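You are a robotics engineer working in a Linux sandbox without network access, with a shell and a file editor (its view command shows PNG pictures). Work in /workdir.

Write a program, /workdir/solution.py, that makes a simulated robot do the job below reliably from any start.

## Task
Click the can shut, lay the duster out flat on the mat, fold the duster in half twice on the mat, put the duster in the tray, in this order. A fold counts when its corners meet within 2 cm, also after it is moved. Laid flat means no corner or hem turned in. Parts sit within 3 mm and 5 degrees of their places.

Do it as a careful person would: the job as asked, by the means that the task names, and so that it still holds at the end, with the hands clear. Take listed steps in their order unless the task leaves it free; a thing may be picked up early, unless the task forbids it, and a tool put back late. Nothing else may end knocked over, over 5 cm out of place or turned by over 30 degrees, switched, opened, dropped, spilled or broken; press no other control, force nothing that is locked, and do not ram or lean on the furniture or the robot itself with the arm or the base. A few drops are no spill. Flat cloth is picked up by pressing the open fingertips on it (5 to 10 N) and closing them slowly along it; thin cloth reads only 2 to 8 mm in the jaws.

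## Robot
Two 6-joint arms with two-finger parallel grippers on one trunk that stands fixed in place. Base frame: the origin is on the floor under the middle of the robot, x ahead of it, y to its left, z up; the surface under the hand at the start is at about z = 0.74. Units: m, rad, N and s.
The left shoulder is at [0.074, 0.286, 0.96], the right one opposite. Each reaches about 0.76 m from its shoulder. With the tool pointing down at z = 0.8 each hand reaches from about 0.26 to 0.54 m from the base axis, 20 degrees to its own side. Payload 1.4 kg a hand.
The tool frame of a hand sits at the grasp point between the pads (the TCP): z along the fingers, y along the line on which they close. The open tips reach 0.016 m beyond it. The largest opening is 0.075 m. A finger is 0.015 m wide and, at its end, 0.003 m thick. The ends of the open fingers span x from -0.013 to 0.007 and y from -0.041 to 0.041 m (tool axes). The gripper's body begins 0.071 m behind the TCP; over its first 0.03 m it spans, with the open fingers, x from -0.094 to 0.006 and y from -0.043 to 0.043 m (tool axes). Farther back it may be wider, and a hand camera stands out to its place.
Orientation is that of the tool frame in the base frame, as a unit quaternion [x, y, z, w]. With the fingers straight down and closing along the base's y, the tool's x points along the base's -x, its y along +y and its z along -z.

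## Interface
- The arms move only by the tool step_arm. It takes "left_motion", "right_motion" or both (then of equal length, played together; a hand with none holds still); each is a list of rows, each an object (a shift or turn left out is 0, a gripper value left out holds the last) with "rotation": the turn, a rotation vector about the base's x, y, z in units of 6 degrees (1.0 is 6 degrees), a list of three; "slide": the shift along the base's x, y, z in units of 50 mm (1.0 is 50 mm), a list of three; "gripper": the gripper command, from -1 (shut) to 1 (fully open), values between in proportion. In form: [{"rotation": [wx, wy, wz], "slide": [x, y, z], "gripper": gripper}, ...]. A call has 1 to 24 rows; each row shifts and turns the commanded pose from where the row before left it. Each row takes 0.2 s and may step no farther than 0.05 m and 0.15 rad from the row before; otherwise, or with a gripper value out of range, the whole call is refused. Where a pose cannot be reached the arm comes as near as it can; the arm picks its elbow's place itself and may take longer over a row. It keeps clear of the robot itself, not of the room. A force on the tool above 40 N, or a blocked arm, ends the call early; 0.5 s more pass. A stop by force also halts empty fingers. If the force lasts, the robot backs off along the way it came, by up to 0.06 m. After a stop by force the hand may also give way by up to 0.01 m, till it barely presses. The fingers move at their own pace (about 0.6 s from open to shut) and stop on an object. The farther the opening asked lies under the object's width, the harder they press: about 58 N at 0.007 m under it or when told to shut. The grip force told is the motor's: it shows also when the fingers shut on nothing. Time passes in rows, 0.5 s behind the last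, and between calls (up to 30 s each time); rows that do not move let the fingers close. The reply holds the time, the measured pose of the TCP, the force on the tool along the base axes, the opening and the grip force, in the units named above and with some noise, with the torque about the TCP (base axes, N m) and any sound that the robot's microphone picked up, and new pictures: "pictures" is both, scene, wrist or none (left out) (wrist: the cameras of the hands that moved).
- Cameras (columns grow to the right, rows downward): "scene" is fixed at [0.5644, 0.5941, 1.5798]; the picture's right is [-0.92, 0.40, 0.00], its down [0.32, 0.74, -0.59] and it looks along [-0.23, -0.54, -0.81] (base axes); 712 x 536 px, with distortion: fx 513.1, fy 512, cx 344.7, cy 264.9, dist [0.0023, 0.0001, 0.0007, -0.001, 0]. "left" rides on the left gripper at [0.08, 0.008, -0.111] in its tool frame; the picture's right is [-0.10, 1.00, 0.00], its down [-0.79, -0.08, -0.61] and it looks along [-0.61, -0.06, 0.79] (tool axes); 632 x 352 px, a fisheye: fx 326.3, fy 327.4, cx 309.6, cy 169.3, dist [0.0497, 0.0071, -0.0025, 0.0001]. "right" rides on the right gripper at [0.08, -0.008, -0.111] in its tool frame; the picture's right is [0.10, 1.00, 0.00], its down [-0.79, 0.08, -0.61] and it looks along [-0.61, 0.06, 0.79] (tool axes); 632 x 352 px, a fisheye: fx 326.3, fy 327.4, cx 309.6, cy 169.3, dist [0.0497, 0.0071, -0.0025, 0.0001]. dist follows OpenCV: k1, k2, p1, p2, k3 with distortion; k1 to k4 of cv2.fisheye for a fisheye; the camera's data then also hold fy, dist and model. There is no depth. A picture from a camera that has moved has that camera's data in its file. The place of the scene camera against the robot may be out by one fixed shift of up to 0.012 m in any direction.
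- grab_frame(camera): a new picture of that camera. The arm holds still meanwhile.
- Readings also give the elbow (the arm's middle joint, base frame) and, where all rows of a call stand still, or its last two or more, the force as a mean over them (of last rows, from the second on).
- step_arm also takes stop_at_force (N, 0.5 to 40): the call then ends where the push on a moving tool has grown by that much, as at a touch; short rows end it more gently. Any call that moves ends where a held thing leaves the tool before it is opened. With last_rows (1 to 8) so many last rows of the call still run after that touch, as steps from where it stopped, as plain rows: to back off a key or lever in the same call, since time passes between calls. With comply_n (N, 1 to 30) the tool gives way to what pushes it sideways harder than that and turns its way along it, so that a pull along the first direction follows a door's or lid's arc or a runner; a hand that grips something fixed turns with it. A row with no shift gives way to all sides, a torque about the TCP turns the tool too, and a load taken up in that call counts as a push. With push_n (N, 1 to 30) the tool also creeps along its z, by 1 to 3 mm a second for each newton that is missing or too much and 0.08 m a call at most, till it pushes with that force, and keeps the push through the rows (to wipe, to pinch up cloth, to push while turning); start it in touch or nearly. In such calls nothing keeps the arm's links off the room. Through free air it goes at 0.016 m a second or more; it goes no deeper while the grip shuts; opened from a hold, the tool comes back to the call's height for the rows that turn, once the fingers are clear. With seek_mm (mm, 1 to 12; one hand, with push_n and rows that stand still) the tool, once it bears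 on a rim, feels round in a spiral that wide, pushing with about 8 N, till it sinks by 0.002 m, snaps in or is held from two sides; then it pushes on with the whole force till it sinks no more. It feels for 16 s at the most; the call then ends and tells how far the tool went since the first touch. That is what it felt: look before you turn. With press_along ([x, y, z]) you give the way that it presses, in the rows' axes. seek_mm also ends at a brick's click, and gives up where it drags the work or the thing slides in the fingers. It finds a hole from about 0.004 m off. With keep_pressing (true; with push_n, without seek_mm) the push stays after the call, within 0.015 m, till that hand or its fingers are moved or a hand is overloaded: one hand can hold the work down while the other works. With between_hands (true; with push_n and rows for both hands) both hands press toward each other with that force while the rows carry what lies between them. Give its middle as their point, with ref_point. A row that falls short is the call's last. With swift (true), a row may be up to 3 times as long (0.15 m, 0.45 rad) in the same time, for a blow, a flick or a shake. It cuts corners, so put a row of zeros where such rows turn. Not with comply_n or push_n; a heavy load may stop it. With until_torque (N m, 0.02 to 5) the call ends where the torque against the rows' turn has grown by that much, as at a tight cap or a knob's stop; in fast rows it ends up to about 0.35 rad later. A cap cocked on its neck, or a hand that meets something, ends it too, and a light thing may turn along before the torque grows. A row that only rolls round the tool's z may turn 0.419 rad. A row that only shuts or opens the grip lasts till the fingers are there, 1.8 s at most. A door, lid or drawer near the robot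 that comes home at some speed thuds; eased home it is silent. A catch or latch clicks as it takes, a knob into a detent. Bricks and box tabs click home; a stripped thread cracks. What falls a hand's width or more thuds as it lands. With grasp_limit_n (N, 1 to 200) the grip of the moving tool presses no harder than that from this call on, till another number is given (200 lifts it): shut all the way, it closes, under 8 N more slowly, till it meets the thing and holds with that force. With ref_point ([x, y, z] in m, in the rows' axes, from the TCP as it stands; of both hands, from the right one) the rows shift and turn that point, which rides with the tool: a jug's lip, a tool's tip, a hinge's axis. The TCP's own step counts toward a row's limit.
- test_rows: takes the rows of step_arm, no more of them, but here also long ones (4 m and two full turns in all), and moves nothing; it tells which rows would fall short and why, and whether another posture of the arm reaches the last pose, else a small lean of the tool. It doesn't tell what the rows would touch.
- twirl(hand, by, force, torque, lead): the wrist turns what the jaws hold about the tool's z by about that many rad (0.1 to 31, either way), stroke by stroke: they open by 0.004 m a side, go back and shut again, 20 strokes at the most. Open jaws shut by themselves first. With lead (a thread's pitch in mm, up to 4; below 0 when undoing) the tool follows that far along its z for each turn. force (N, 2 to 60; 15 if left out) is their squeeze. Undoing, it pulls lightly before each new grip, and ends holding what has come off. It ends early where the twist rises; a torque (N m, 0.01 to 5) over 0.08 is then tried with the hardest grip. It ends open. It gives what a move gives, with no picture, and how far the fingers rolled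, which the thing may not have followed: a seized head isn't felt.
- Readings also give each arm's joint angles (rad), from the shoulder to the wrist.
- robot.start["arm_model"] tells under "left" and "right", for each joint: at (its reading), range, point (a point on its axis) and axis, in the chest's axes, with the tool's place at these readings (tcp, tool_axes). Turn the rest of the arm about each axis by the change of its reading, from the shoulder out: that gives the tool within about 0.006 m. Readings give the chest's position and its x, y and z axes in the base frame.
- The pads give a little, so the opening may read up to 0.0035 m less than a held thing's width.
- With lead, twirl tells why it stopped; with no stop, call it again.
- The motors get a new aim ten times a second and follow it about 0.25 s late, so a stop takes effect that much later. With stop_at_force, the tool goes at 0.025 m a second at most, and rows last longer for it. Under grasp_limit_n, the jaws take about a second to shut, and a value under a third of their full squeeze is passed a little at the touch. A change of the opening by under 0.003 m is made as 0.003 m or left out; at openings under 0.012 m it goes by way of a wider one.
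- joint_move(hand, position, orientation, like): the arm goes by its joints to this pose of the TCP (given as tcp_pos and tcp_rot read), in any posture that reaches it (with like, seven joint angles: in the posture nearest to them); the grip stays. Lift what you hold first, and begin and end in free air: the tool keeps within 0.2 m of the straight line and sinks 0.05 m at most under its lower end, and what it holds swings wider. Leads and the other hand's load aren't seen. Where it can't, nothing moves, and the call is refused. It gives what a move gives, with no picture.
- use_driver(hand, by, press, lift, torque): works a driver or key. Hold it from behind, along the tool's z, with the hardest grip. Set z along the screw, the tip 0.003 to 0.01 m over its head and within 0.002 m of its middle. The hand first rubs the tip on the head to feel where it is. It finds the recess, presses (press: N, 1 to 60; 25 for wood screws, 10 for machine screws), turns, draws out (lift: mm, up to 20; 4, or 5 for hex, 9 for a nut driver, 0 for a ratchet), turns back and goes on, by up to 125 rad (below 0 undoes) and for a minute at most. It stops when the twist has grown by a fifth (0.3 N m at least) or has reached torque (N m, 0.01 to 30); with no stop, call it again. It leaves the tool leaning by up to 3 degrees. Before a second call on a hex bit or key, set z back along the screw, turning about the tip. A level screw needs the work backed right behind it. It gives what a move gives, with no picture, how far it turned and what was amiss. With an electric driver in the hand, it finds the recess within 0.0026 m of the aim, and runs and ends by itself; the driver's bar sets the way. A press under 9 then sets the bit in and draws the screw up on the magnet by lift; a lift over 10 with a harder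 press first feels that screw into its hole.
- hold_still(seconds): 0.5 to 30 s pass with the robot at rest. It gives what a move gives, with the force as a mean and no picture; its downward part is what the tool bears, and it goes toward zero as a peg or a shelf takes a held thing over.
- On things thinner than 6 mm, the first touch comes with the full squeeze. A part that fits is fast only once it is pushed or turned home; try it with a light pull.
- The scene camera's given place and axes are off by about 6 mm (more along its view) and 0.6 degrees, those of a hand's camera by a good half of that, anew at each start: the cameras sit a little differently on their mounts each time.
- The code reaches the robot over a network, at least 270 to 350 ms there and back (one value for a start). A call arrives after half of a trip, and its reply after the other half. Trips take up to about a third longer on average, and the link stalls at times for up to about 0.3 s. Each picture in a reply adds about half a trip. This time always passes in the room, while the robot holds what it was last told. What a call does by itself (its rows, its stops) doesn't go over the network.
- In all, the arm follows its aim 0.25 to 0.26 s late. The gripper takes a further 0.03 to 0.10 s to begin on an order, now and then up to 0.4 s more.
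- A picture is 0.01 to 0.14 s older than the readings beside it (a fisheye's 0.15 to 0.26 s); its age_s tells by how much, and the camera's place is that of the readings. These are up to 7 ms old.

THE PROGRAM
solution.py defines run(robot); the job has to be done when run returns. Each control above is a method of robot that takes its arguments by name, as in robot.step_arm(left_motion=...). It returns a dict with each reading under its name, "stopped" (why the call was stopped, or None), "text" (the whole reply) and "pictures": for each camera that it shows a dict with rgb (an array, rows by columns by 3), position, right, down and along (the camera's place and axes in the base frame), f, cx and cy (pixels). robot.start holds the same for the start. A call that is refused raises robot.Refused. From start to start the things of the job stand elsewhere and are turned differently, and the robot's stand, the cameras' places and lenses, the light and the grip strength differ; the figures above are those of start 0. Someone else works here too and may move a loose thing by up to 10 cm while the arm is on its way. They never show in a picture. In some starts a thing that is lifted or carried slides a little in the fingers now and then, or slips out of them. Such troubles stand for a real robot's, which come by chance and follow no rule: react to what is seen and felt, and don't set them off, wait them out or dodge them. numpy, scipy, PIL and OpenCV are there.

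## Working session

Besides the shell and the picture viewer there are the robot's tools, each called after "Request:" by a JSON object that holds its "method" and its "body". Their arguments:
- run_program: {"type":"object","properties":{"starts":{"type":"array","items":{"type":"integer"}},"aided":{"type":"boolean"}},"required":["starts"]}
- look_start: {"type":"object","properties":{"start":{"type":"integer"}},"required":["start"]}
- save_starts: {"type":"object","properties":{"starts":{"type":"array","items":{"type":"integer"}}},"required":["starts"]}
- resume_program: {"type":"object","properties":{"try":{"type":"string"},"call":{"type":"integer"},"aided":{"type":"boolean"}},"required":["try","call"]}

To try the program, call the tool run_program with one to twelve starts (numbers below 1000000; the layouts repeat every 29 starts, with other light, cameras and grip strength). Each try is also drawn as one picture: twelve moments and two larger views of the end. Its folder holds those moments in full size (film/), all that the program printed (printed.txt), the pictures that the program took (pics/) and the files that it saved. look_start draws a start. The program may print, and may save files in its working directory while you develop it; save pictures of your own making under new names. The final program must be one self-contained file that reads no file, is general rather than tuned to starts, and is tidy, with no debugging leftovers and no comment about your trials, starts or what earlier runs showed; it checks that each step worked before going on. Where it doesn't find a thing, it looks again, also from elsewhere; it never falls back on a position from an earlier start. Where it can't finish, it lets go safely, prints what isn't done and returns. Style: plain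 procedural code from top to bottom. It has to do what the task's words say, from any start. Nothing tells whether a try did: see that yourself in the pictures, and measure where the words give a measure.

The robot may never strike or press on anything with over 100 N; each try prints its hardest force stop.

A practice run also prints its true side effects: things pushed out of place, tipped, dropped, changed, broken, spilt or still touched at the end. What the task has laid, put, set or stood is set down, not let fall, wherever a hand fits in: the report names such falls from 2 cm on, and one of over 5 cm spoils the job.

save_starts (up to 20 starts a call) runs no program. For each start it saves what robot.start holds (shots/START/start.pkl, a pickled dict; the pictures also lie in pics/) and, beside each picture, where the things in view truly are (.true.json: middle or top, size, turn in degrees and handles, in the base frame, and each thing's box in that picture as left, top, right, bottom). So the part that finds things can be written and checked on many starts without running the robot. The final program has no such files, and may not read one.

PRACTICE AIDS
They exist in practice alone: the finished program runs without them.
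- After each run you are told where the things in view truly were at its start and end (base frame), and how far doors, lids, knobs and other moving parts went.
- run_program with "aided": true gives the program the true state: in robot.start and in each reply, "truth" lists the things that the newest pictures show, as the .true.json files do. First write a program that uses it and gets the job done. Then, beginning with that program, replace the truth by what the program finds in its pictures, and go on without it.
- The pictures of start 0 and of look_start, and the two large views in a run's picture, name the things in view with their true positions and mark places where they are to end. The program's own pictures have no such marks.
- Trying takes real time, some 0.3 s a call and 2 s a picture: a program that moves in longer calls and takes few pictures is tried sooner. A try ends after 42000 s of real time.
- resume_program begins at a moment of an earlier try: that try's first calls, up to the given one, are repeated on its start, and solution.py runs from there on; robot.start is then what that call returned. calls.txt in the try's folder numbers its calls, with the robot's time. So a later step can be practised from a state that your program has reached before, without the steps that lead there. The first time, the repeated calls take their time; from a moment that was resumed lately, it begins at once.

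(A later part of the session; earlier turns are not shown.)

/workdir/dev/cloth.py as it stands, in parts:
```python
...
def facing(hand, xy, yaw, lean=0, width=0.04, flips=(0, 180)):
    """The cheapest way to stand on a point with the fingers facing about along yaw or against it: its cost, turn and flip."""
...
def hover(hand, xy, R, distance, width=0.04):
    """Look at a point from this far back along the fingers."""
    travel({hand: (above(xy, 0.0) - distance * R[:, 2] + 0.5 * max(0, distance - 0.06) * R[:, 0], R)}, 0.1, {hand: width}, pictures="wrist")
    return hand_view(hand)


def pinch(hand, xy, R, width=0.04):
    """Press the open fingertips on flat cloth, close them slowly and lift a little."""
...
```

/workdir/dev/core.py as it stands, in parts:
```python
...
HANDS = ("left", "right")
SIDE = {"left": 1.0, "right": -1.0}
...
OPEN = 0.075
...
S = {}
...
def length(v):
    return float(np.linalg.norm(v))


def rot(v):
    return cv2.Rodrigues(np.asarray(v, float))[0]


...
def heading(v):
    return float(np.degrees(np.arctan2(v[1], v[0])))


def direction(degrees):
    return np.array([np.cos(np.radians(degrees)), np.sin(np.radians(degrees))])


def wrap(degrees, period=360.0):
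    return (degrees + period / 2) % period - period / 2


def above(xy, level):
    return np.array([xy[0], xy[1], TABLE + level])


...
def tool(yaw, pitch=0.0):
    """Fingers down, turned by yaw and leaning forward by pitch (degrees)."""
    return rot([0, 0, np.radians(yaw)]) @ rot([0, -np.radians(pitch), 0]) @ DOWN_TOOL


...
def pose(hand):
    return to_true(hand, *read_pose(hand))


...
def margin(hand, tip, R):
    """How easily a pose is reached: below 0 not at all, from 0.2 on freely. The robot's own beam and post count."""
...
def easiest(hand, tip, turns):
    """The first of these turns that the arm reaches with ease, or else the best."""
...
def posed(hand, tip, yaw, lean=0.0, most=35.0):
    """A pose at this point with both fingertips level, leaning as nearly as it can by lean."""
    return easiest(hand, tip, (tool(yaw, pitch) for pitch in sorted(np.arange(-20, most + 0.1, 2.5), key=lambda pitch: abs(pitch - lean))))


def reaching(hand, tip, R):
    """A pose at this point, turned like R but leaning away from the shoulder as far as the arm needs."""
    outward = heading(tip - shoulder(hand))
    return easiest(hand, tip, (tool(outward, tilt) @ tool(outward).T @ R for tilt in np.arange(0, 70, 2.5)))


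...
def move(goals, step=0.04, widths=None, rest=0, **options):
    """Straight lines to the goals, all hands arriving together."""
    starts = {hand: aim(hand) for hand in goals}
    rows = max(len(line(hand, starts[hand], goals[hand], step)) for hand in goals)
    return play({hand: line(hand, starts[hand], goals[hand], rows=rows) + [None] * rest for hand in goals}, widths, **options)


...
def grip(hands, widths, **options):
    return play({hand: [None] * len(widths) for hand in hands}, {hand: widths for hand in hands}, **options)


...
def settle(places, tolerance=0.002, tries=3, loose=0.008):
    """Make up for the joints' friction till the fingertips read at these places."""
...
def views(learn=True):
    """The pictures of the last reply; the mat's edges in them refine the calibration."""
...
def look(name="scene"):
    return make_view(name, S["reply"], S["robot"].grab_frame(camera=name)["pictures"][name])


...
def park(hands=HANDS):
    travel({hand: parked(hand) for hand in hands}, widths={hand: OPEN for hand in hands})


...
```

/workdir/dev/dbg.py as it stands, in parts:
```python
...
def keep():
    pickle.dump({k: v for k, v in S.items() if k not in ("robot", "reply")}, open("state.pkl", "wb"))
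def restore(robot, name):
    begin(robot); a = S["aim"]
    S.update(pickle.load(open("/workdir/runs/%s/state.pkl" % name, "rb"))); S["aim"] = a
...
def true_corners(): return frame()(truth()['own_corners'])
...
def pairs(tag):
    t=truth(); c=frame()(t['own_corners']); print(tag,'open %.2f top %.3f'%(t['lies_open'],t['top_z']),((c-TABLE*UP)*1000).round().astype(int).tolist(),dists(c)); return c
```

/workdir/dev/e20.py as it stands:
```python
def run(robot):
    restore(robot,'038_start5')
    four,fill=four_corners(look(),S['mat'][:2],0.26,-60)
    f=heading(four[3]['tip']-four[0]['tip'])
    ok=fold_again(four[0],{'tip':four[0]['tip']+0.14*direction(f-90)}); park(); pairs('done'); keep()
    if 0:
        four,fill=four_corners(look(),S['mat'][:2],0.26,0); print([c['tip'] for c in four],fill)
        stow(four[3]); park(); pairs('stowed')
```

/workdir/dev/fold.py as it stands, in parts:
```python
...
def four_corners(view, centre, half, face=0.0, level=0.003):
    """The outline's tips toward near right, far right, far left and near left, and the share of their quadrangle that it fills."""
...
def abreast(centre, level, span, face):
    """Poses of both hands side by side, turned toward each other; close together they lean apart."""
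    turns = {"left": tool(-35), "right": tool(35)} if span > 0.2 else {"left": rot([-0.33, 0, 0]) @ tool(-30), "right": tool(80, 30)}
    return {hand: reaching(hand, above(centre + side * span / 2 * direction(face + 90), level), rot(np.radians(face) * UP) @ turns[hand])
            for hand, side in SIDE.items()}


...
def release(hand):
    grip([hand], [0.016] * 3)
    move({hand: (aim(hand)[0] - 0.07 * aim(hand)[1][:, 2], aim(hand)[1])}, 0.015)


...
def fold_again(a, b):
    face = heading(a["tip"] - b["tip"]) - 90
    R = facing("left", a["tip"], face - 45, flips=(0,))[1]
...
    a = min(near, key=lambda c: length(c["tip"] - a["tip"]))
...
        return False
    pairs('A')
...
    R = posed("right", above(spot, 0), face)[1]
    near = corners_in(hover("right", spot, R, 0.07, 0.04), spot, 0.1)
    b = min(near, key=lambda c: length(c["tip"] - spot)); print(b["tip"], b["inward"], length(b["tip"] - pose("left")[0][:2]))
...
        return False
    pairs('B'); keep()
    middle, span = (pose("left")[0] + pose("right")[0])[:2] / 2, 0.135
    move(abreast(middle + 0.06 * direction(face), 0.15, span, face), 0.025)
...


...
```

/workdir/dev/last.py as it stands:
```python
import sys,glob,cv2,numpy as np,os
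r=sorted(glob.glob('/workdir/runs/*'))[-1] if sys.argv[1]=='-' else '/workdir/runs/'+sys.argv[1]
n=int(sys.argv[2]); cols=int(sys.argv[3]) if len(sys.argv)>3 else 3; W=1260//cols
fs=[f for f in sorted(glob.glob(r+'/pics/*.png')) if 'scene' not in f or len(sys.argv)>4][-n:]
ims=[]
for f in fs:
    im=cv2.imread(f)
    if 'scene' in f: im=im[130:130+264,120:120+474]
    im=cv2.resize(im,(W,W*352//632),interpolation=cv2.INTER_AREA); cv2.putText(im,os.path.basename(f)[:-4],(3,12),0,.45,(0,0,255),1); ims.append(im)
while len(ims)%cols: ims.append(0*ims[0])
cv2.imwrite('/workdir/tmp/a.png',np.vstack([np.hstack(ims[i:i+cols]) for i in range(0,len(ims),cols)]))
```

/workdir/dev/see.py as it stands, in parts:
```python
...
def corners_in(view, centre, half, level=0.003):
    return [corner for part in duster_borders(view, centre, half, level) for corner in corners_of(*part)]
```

View /workdir/tmp/a.png

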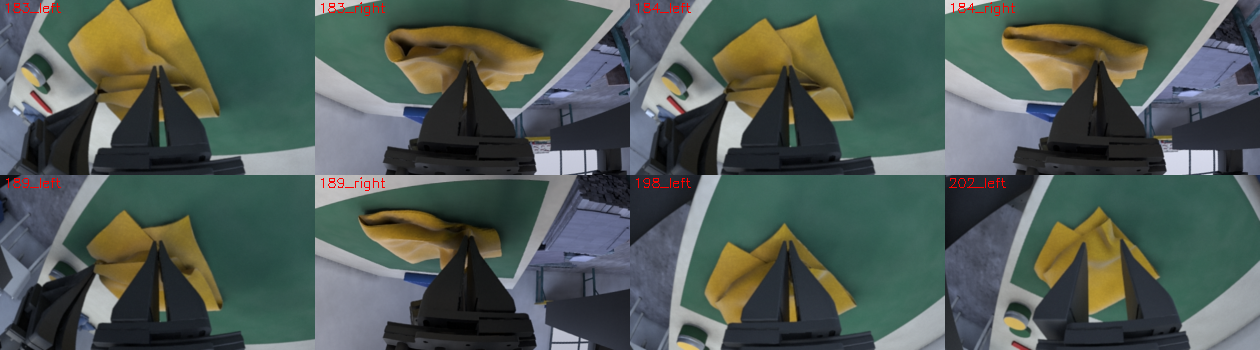

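```bash
cd /workdir/dev; cat > e23.py <<'P'
def close(centre,level,face,toe,span=0.12,spread=32):
    return {hand: reaching(hand, above(centre + side * span / 2 * direction(face + 90), level),
                           rot(-side * np.radians(spread) * np.r_[direction(face), 0]) @ tool(face - side * min(toe,135 if side>0 else 110)))
            for hand, side in SIDE.items()}
def run(robot):
    restore(robot,'038_start5')
    c=true_corners(); face=heading(c[3]-c[2]); a=(c[1,:2]+c[2,:2])/2
    R = facing("left", a, face - 45, flips=(0,))[1]
    a = min(corners_in(hover("left", a, R, 0.07), a, 0.1), key=lambda c: length(c["tip"] - a))
    pinch("left", a["tip"] + 0.004 * direction(face - 45), R)
    away = rot(-np.radians(30) * np.r_[direction(face), 0])
    move({"left": easiest("left", above(pose("left")[0][:2], 0.02), (away @ tool(face, pitch) for pitch in (0, -10, -20)))}, rest=2)
    spot = pose("left")[0][:2] + 0.13 * direction(face - 90)
    R = posed("right", above(spot, 0), face)[1]
    b = min(corners_in(hover("right", spot, R, 0.07, 0.04), spot, 0.1), key=lambda c: length(c["tip"] - spot))
    pinch("right", b["tip"] + 0.005 * direction(b["inward"]), posed("right", above(spot, 0), b["inward"] - 20)[1], 0.04)
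    pairs('B')
    m=(pose("left")[0] + pose("right")[0])[:2] / 2; f=direction(face)
    def go(p,level,toe,**o):
        g=close(p,level,face,toe); print('  margins',[round(margin(h,*g[h]),2) for h in HANDS]); move(g,0.02,**o)
    go(m-0.02*f,0.06,20); go(m-0.045*f,0.12,20); go(m+0.01*f,0.125,30,rest=2,pictures='wrist'); c=pairs('pulled')
    tips={}
    for hand,v in views().items():
        k=[k for k in corners_in(v,m+0.17*f,0.15) if abs(wrap(k['inward']-face+135*SIDE[hand]))<30 and 60<k['angle']<125]
        print(hand,[(q['tip'],q['hems']) for q in k])
    D=(c[0,:2]+c[3,:2])/2; face=heading(D-pose('left')[0][:2]); f=direction(face); n=direction(face+90)
    spot=D+0.004*direction(face-135); e=spot-0.06*n
    go(e-0.13*f,0.125,90); go(e-0.09*f,0.115,135,rest=1,pictures='wrist'); pairs('turned')
    go(e-0.03*f,0.065,135); go(e,0.025,135,rest=1)
    settle({'left':above(spot,0.014),'right':above(spot-0.11*n,0.014)},0.004,2); grip(HANDS,[0],pictures='wrist'); pairs('over')
    release('right'); park(['right'])
    move({'left':posed('left',above(spot,0.015),face-135)},0.01,rest=1); settle({'left':above(spot,0.008)}); grip(['left'],[0],pictures='wrist'); pairs('left over')
    release('left'); grip(['left'],[0.05],pictures='wrist'); park(); pairs('done'); keep()
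P
./mk.sh core.py things.py can.py tray.py see.py cloth.py fold.py dbg.py e23.py
```

```text
dups ['play']
```

Request:
{"method": "resume_program", "body": {"try": "038_start5", "call": 114, "aided": true}}

```text
start 5: the program ran to its end; ended at 326 s after 46 calls; force stops 0; side effects: none; picture: runs/045_start5/film.png
truly, at the start (base frame, m): wax can middle [0.385, -0.018, 0.759], turned 49.0 degrees; wax can lid middle [0.328, -0.136, 0.746], turned 102.0 degrees; duster middle [0.566, -0.032, 0.761], its own corners [[0.52, 0.029, 0.741], [0.477, -0.042, 0.762], [0.624, -0.02, 0.742], [0.635, 0.037, 0.754]], 22% lying open; mat top [0.46, 0.205, 0.74], turned -90.0 degrees; tray top [0.529, 0.399, 0.744], turned -69.0 degrees; crayon middle [0.371, -0.261, 0.748], turned -20.0 degrees; tray middle [0.529, 0.399, 0.755], turned -69.0 degrees
truly, at the end (base frame, m): wax can middle [0.385, -0.018, 0.759], turned 49.0 degrees; wax can lid middle [0.328, -0.136, 0.746], turned 102.0 degrees; duster middle [0.42, 0.225, 0.749], its own corners [[0.409, 0.296, 0.743], [0.395, 0.292, 0.751], [0.388, 0.291, 0.755], [0.411, 0.293, 0.741]], 22% lying open; mat top [0.46, 0.205, 0.74], turned -90.0 degrees; tray top [0.503, 0.522, 0.744], turned -90.0 degrees; crayon middle [0.371, -0.261, 0.748], turned -20.0 degrees; blue shorts middle [0.475, -0.525, 0.766], its own corners (two of the hem, then the upper outer ends) [[0.503, -0.448, 0.741], [0.511, -0.625, 0.741], [0.47, -0.514, 0.761], [0.5, -0.505, 0.768]], the middle of its top edge [0.515, -0.454, 0.765], 21% lying open; tray middle [0.503, 0.522, 0.755], turned -90.0 degrees
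 pinch left yaw -14 lean -0 z -0.3 o 2.4
 pinch right yaw 40 lean -0 z 1.5 o 1.9
B open 0.46 top 0.770 [[514, 304, 9], [272, 163, 18], [271, 164, 23], [517, 304, 1]] [28, 1, 28, 1, 28, 28]
  margins [np.float64(0.28), np.float64(0.77)]
  margins [np.float64(0.36), np.float64(0.69)]
  margins [0.47, np.float64(0.43)]
pulled open 0.32 top 0.886 [[400, 295, 9], [262, 171, 128], [260, 172, 133], [403, 294, 1]] [22, 1, 23, 1, 22, 23]
right [(array([0.482, 0.172]), (0.12, 0.12))]
left [(array([0.403, 0.295]), (0.12, 0.12))]
  margins [np.float64(0.56), np.float64(0.23)]
  margins [np.float64(0.5), np.float64(0.22)]
turned open 0.20 top 0.886 [[400, 295, 10], [331, 225, 122], [329, 230, 125], [403, 294, 1]] [15, 1, 16, 1, 15, 16]
  margins [np.float64(0.53), np.float64(0.2)]
  margins [np.float64(0.46), np.float64(0.22)]
over open 0.19 top 0.786 [[398, 297, 7], [403, 288, 22], [400, 293, 24], [401, 295, 1]] [2, 1, 2, 1, 2, 2]
left over open 0.19 top 0.777 [[412, 293, 6], [406, 285, 14], [405, 288, 19], [413, 291, 1]] [1, 1, 2, 1, 2, 2]
done open 0.22 top 0.781 [[411, 294, 3], [397, 290, 11], [390, 289, 15], [413, 291, 1]] [2, 1, 3, 0, 2, 2]
```

```bash
cd /workdir/dev; python3 last.py - 12 4 s; grep "STOP\|reach" $(ls -d ../runs/* | tail -1)/log.txt | cut -c1-270
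```

```text
(no output)
```

View /workdir/tmp/a.png

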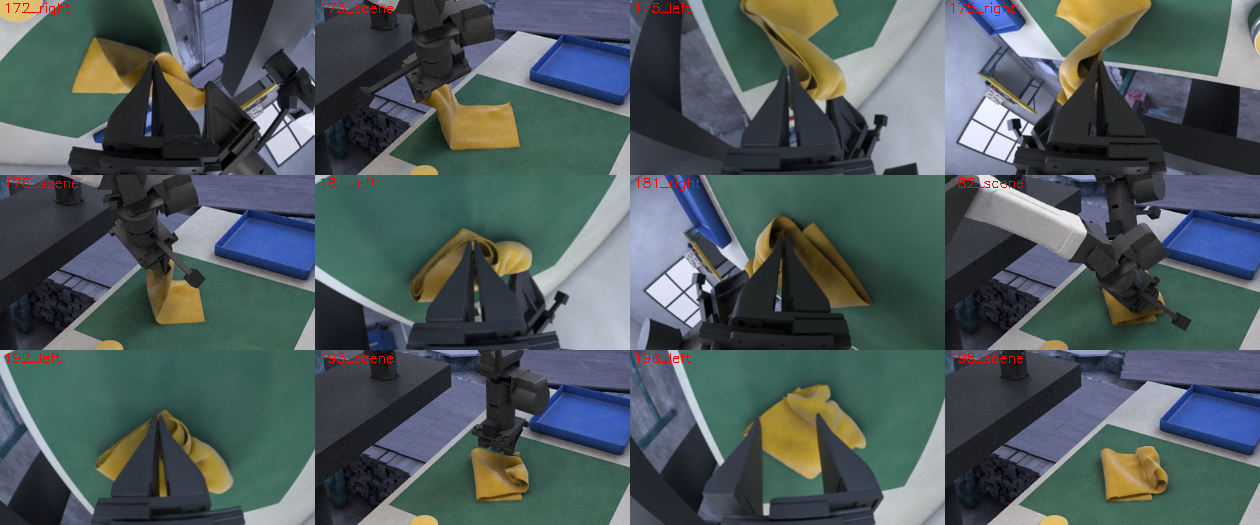

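```bash
cd /workdir/dev; cat > x.py <<'P'
import glob,cv2,numpy as np,os,sys
r=sorted(glob.glob('/workdir/runs/*'))[-1]
g=lambda n,y,x,s:cv2.resize(cv2.imread(r+'/pics/'+n+'.png')[y:y+s,x:x+s],(320,320),interpolation=cv2.INTER_CUBIC)
cv2.imwrite('/workdir/tmp/a.png',np.hstack([g('175_left',0,170,240),g('181_left',70,170,240),g('196_left',40,200,240),g('198_scene',230,310,140)]))
P
python3 x.py
```

```text
(no output)
```

View /workdir/tmp/a.png

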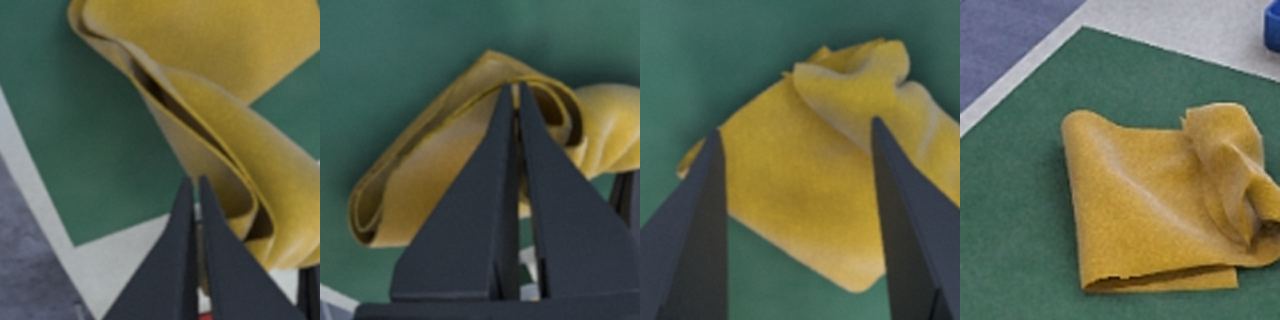

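```bash
cd /workdir/dev; cat > e24.py <<'P'
def run(robot):
    restore(robot,'038_start5')
    four,fill=four_corners(look(),S['mat'][:2],0.26,-60); t=np.array([k['tip'] for k in four])
    f=heading(t[3]+t[2]-t[0]-t[1]); m=t.mean(0); hand='left'; R=tool(f-90); d=direction(f); print(m,f); pairs('start')
    hover(hand,m,R,0.07,OPEN); pinch(hand,m,R,OPEN); robot.grab_frame(camera='left'); pairs('pinched')
    def go(p,level,yaw=f-90,**o): move({hand:posed(hand,above(p,level),yaw)},0.02,**o)
    go(m,0.1,rest=1,pictures='wrist'); go(m,0.19,rest=3,pictures='wrist'); pairs('hang')
    for a,level in ((0.06,0.16),(0.06,0.125),(0.02,0.085),(-0.05,0.04),(-0.08,0.012)):
        go(m+a*d,level,**({'pictures':'wrist','rest':1} if level in (0.085,0.012) else {}))
    pairs('laid'); release(hand); grip([hand],[0.05],pictures='wrist'); park(); pairs('done'); keep()
P
./mk.sh core.py things.py can.py tray.py see.py cloth.py fold.py dbg.py e24.py
```

```text
dups ['play']
```

Request:
{"method": "resume_program", "body": {"try": "038_start5", "call": 114, "aided": true}}

```text
start 5: the program ran to its end; ended at 280 s after 26 calls; force stops 0; side effects: none; picture: runs/046_start5/film.png
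truly, at the start (base frame, m): wax can middle [0.385, -0.018, 0.759], turned 49.0 degrees; wax can lid middle [0.328, -0.136, 0.746], turned 102.0 degrees; duster middle [0.566, -0.032, 0.761], its own corners [[0.52, 0.029, 0.741], [0.477, -0.042, 0.762], [0.624, -0.02, 0.742], [0.635, 0.037, 0.754]], 22% lying open; mat top [0.46, 0.205, 0.74], turned -90.0 degrees; tray top [0.529, 0.399, 0.744], turned -69.0 degrees; crayon middle [0.371, -0.261, 0.748], turned -20.0 degrees; tray middle [0.529, 0.399, 0.755], turned -69.0 degrees
truly, at the end (base frame, m): wax can middle [0.385, -0.018, 0.759], turned 49.0 degrees; wax can lid middle [0.328, -0.136, 0.746], turned 102.0 degrees; duster middle [0.434, 0.174, 0.755], its own corners [[0.442, 0.274, 0.742], [0.399, 0.218, 0.741], [0.4, 0.108, 0.742], [0.502, 0.218, 0.741]], 24% lying open; mat top [0.46, 0.205, 0.74], turned -90.0 degrees; tray top [0.503, 0.522, 0.744], turned -90.0 degrees; crayon middle [0.371, -0.261, 0.748], turned -20.0 degrees; blue shorts middle [0.475, -0.525, 0.766], its own corners (two of the hem, then the upper outer ends) [[0.503, -0.448, 0.741], [0.511, -0.625, 0.741], [0.47, -0.514, 0.761], [0.5, -0.505, 0.768]], the middle of its top edge [0.515, -0.454, 0.765], 21% lying open; tray middle [0.503, 0.522, 0.755], turned -90.0 degrees
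[0.437 0.185] 30.127518357850732
start open 0.51 top 0.757 [[528, 316, 9], [284, 163, 6], [277, 162, 3], [534, 314, 1]] [29, 1, 30, 1, 29, 29]
 pinch left yaw -60 lean -0 z 0.1 o 1.9
pinched open 0.46 top 0.769 [[514, 309, 13], [299, 171, 5], [290, 170, 3], [534, 311, 1]] [25, 1, 28, 2, 26, 27]
hang open 0.17 top 0.920 [[412, 227, 23], [392, 203, 23], [366, 128, 3], [506, 223, 1]] [3, 8, 17, 10, 11, 12]
laid open 0.22 top 0.805 [[444, 270, 7], [402, 217, 1], [402, 107, 3], [505, 217, 1]] [7, 11, 15, 8, 17, 10]
done open 0.24 top 0.796 [[445, 273, 2], [402, 217, 1], [402, 107, 2], [505, 217, 1]] [7, 11, 15, 8, 17, 10]
```

```bash
cd /workdir/dev; python3 last.py - 12 4 s; grep "STOP\|reach" $(ls -d ../runs/* | tail -1)/log.txt | cut -c1-270
```

```text
(no output)
```

View /workdir/tmp/a.png

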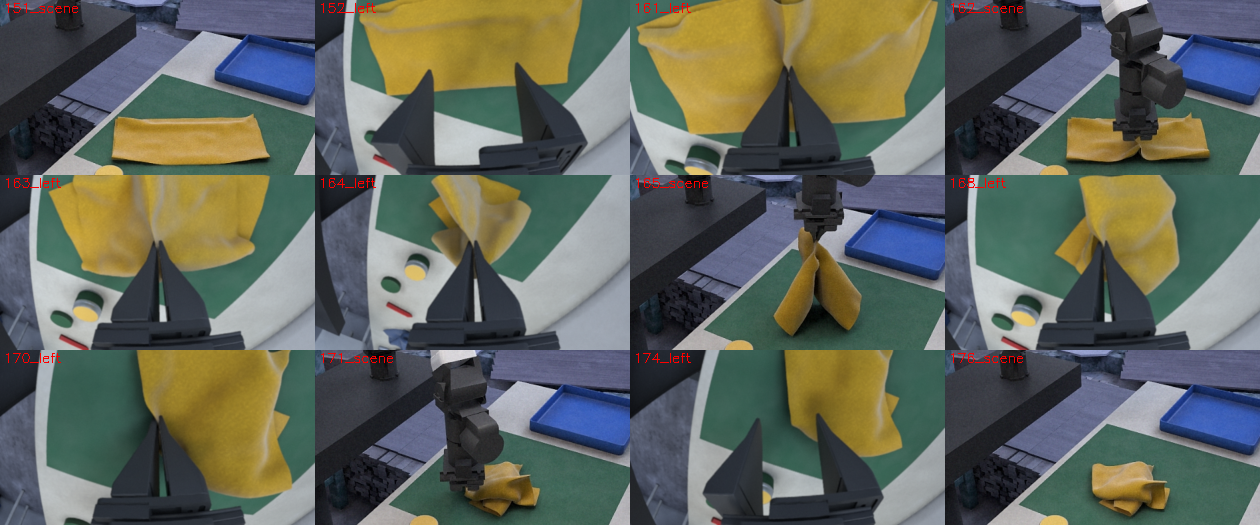

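```bash
cd /workdir/dev; python3 - <<'P'
s=open('fold.py').read()
s=s.replace('''    if not pinch("right", b["tip"] + 0.003 * b["ways"][1] + 0.005 * b["ways"][0], tool(heading(b["ways"][0]) + 90, 25), 0.04):''','''    R = rot(-np.radians(5) * np.r_[b["ways"][1], 0]) @ tool(heading(b["ways"][0]) + 90, 25)
    hover("right", b["tip"], R, 0.04, 0.06)
    if not pinch("right", b["tip"] + 0.018 * b["ways"][1] + 0.024 * b["ways"][0], R, 0.06):''')
s=s.replace('/ 2, 0.135','/ 2, 0.115').replace('rot([-0.33, 0, 0]) @ tool(-30), "right": tool(80, 30)','rot([-0.42, 0, 0]) @ tool(-30), "right": tool(90, 33)')
s=s.replace("pairs('B'); keep()","S['robot'].grab_frame(camera='right'); pairs('B'); keep()")
open('fold.py','w').write(s)
P
python3 - <<'P'
exec(open('/workdir/dev/core.py').read())
R=rot(-np.radians(5)*np.r_[direction(120),0])@tool(120,25)
for s in (-1,1): print((s*0.03*R[:,1]).round(4))
P
./mk.sh core.py things.py can.py tray.py see.py cloth.py fold.py dbg.py e20.py
```

```text
[0.0259 0.0149 0.0026]
[-0.0259 -0.0149 -0.0026]
dups ['play']
```

```bash
cd /workdir/dev && ls && wc -l core.py things.py can.py tray.py see.py cloth.py fold.py dbg.py e20.py && cat fold.py e20.py
```

```text
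b2.py
base.py
callat.sh
can.py
cloth.py
core.py
dbg.py
e1.py
e10.py
e11.py
e12.py
e13.py
e14.py
e15.py
e16.py
e17.py
e18.py
e19.py
e2.py
e20.py
e21.py
e22.py
e23.py
e24.py
e3.py
e4.py
e5.py
e6.py
e7.py
e8.py
e9.py
fold.py
laid.py
last.py
mk.sh
off.py
see.py
sheet.py
t1.py
t2.py
t3.py
things.py
tray.py
vis0.py
x.py
  559 core.py
   96 things.py
  115 can.py
   67 tray.py
   76 see.py
  161 cloth.py
  131 fold.py
   48 dbg.py
    8 e20.py
 1261 total


# ---------------------------------------------------------------- folding

def four_corners(view, centre, half, face=0.0, level=0.003):
    """The outline's tips toward near right, far right, far left and near left, and the share of their quadrangle that it fills."""
    border, sure = duster_border(view, centre, half, level)
    tips = corners_of(border, sure)
    if len(tips) < 4:
        return None, 0.0
    four = [max(tips, key=lambda c: c["tip"] @ direction(face + a)) for a in (-135, -45, 45, 135)]
    area = cv2.contourArea(np.float32([c["tip"] for c in four]))
    return four, cv2.contourArea(border.astype(np.float32)) / (area + 1e-9)


def abreast(centre, level, span, face):
    """Poses of both hands side by side, turned toward each other; close together they lean apart."""
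    turns = {"left": tool(-35), "right": tool(35)} if span > 0.2 else {"left": rot([-0.42, 0, 0]) @ tool(-30), "right": tool(90, 33)}
    return {hand: reaching(hand, above(centre + side * span / 2 * direction(face + 90), level), rot(np.radians(face) * UP) @ turns[hand])
            for hand, side in SIDE.items()}


def sweep(start, face, span, stops, **options):
    """Carry both hands, kept level, through these stops, each a way ahead of the start and a height."""
    paths, last = {hand: [] for hand in HANDS}, {hand: aim(hand) for hand in HANDS}
    sag = {hand: last[hand][0][2] - pose(hand)[0][2] for hand in HANDS}
    for ahead, level in stops:
        goals = {hand: (p + (sag[hand] - min(sag.values())) * UP, R)
                 for hand, (p, R) in abreast(start + ahead * direction(face), level, span, face).items()}
        rows = max(len(line(hand, last[hand], goals[hand], 0.025)) for hand in HANDS)
        for hand in HANDS:
            paths[hand] += line(hand, last[hand], goals[hand], rows=rows)
        last = goals
    play({hand: path + [None] * 2 for hand, path in paths.items()}, **options)


def lower_corner(view, hand, face):
    """The corner of the lower layer on this hand's side, or None."""
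    side, held = SIDE[hand], on_plane(view, project(view, pose(hand)[0]))[0]
    tips = [c for c in corners_in(view, pose(hand)[0][:2], 0.11) if abs(wrap(c["inward"] - face + 45 * side)) < 30
            and 60 < c["angle"] < 125 and min(c["hems"]) > 0.02 and length(c["point"] - held) > 0.022]
    print(view["name"], hand, [(c["tip"], round(c["angle"]), round(c["blunt"] * 1000)) for c in tips])
    return min(tips, key=lambda c: c["tip"] @ direction(face - 45 * side))["tip"] if tips else None


def release(hand):
    grip([hand], [0.016] * 3)
    move({hand: (aim(hand)[0] - 0.07 * aim(hand)[1][:, 2], aim(hand)[1])}, 0.015)


def lay_folded(start, face, span, bites, far):
    """Lay the hanging duster's lower half on the mat, then bring the held corners back onto its corners."""
    sweep(start, face, span, [(-0.05, 0.33)])
    sweep(start, face, span, [(-0.05, 0.3)]); pairs('hang')
    sweep(start, face, span, [(-0.05, 0.26), (0.04, 0.19), (far, 0.09), (0.14, 0.075)])
    tips = {hand: None for hand in HANDS}
    for ahead in (0.08, 0.05, 0.02):
        sweep(start, face, span, [(ahead, 0.04)], pictures="wrist")
        seen = views()
        for hand in HANDS:
            tip = lower_corner(seen[hand if span > 0.2 else "left"], hand, face)
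            tips[hand] = tips[hand] if tip is None else tip
        if all(tip is not None for tip in tips.values()):
            break
    else:
        return False
    pairs('back')
    face = heading(tips["left"] - tips["right"]) - 90
    spots = {hand: tips[hand] + bites[hand] * direction(face - 45 * SIDE[hand]) for hand in HANDS}
    middle = spots["right"] + span / 2 * direction(face + 90)
    sweep(middle, face, span, [(0.0, 0.022)])
    goals = abreast(middle, 0.01, span, face)
    settle({hand: p for hand, (p, R) in goals.items()}, 0.003, 2); grip(HANDS, [0], pictures="wrist"); pairs('over')
    release("right")
    park(["right"])
    R = facing("left", spots["left"], face - 45, flips=(0,))[1]
    move({"left": (above(spots["left"], 0.015), R)}, 0.01, rest=1)
    settle({"left": above(spots["left"], 0.007)}); grip(["left"], [0], pictures="wrist"); pairs('left over')
    release("left"); grip(["left"], [0.03], pictures="wrist"); pairs('left off')
    return True


def fold_first():
    face, middle = -60, (pose("left")[0] + pose("right")[0])[:2] / 2
    start = np.clip([0.42, 0.19], S["mat"][:2] - [0.02, 0.03], S["mat"][:2] + [0.02, 0.03]) - HEM / 4 * direction(face)
    move(abreast(middle + [0.05, 0], 0.15, 0.255, 0), 0.025)
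    move(abreast(start, 0.31, 0.255, -25), 0.025)
    return lay_folded(start, face, 0.255, {"left": 0.012, "right": 0.012}, 0.215)


def fold_again(a, b):
    face = heading(a["tip"] - b["tip"]) - 90
    R = facing("left", a["tip"], face - 45, flips=(0,))[1]
    near = corners_in(hover("left", a["tip"], R, 0.07), a["tip"], 0.1)
    a = min(near, key=lambda c: length(c["tip"] - a["tip"]))
    if not pinch("left", a["tip"] + 0.004 * direction(face - 45), R):
        return False
    pairs('A')
    away = rot(-np.radians(30) * np.r_[direction(face), 0])
    move({"left": easiest("left", above(pose("left")[0][:2], 0.02), (away @ tool(face, pitch) for pitch in (0, -10, -20)))}, rest=2)
    spot = pose("left")[0][:2] + 0.13 * direction(face - 90)
    R = posed("right", above(spot, 0), face)[1]
    near = corners_in(hover("right", spot, R, 0.07, 0.04), spot, 0.1)
    b = min(near, key=lambda c: length(c["tip"] - spot)); print(b["tip"], b["inward"], length(b["tip"] - pose("left")[0][:2]))
    R = rot(-np.radians(5) * np.r_[b["ways"][1], 0]) @ tool(heading(b["ways"][0]) + 90, 25)
    hover("right", b["tip"], R, 0.04, 0.06)
    if not pinch("right", b["tip"] + 0.018 * b["ways"][1] + 0.024 * b["ways"][0], R, 0.06):
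        return False
    S['robot'].grab_frame(camera='right'); pairs('B'); keep()
    middle, span = (pose("left")[0] + pose("right")[0])[:2] / 2, 0.115
    move(abreast(middle + 0.06 * direction(face), 0.15, span, face), 0.025)
    return lay_folded(np.array([0.32, np.clip(0.03, S["mat"][1] - 0.065, S["mat"][1] + 0.065)]), 0, span, {"left": 0.005, "right": 0.003}, 0.2)


def stow(corner):
    """Take all four corners together, let the duster hang, and draw it along the tray's diagonal."""
    hand, (middle, turn) = "left", S["tray"]
    R = facing(hand, corner["tip"], corner["inward"], flips=(0,))[1]
    near = corners_in(hover(hand, corner["tip"], R, 0.07, 0.05), corner["tip"], 0.1)
    corner = min(near, key=lambda c: length(c["tip"] - corner["tip"]))
    if not pinch(hand, corner["tip"] + 0.008 * direction(corner["inward"]), R, 0.05):
        return False
    pairs('stack')
    yaw = heading(R[:, 1]) - 90 + wrap(turn - 45 - corner["inward"], 90)
    way = direction(corner["inward"] + wrap(turn - 45 - corner["inward"], 90))
    move({hand: posed(hand, above(aim(hand)[0][:2] + 0.03 * way, 0.12), yaw)}, 0.02)
    move({hand: posed(hand, above(aim(hand)[0][:2] + 0.03 * way, 0.25), yaw)}, 0.02, rest=2, pictures="wrist"); pairs('lifted')
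    for ahead, level in ((0.07, 0.25), (0.07, 0.2), (0.0, 0.135), (-0.075, 0.05), (-0.095, 0.014)):
        move({hand: posed(hand, above(middle + ahead * way, level), yaw)}, 0.02, rest=1)
    pairs('in'); release(hand); grip([hand], [0.03], pictures="wrist")
    return True
def run(robot):
    restore(robot,'038_start5')
    four,fill=four_corners(look(),S['mat'][:2],0.26,-60)
    f=heading(four[3]['tip']-four[0]['tip'])
    ok=fold_again(four[0],{'tip':four[0]['tip']+0.14*direction(f-90)}); park(); pairs('done'); keep()
    if 0:
        four,fill=four_corners(look(),S['mat'][:2],0.26,0); print([c['tip'] for c in four],fill)
        stow(four[3]); park(); pairs('stowed')
```

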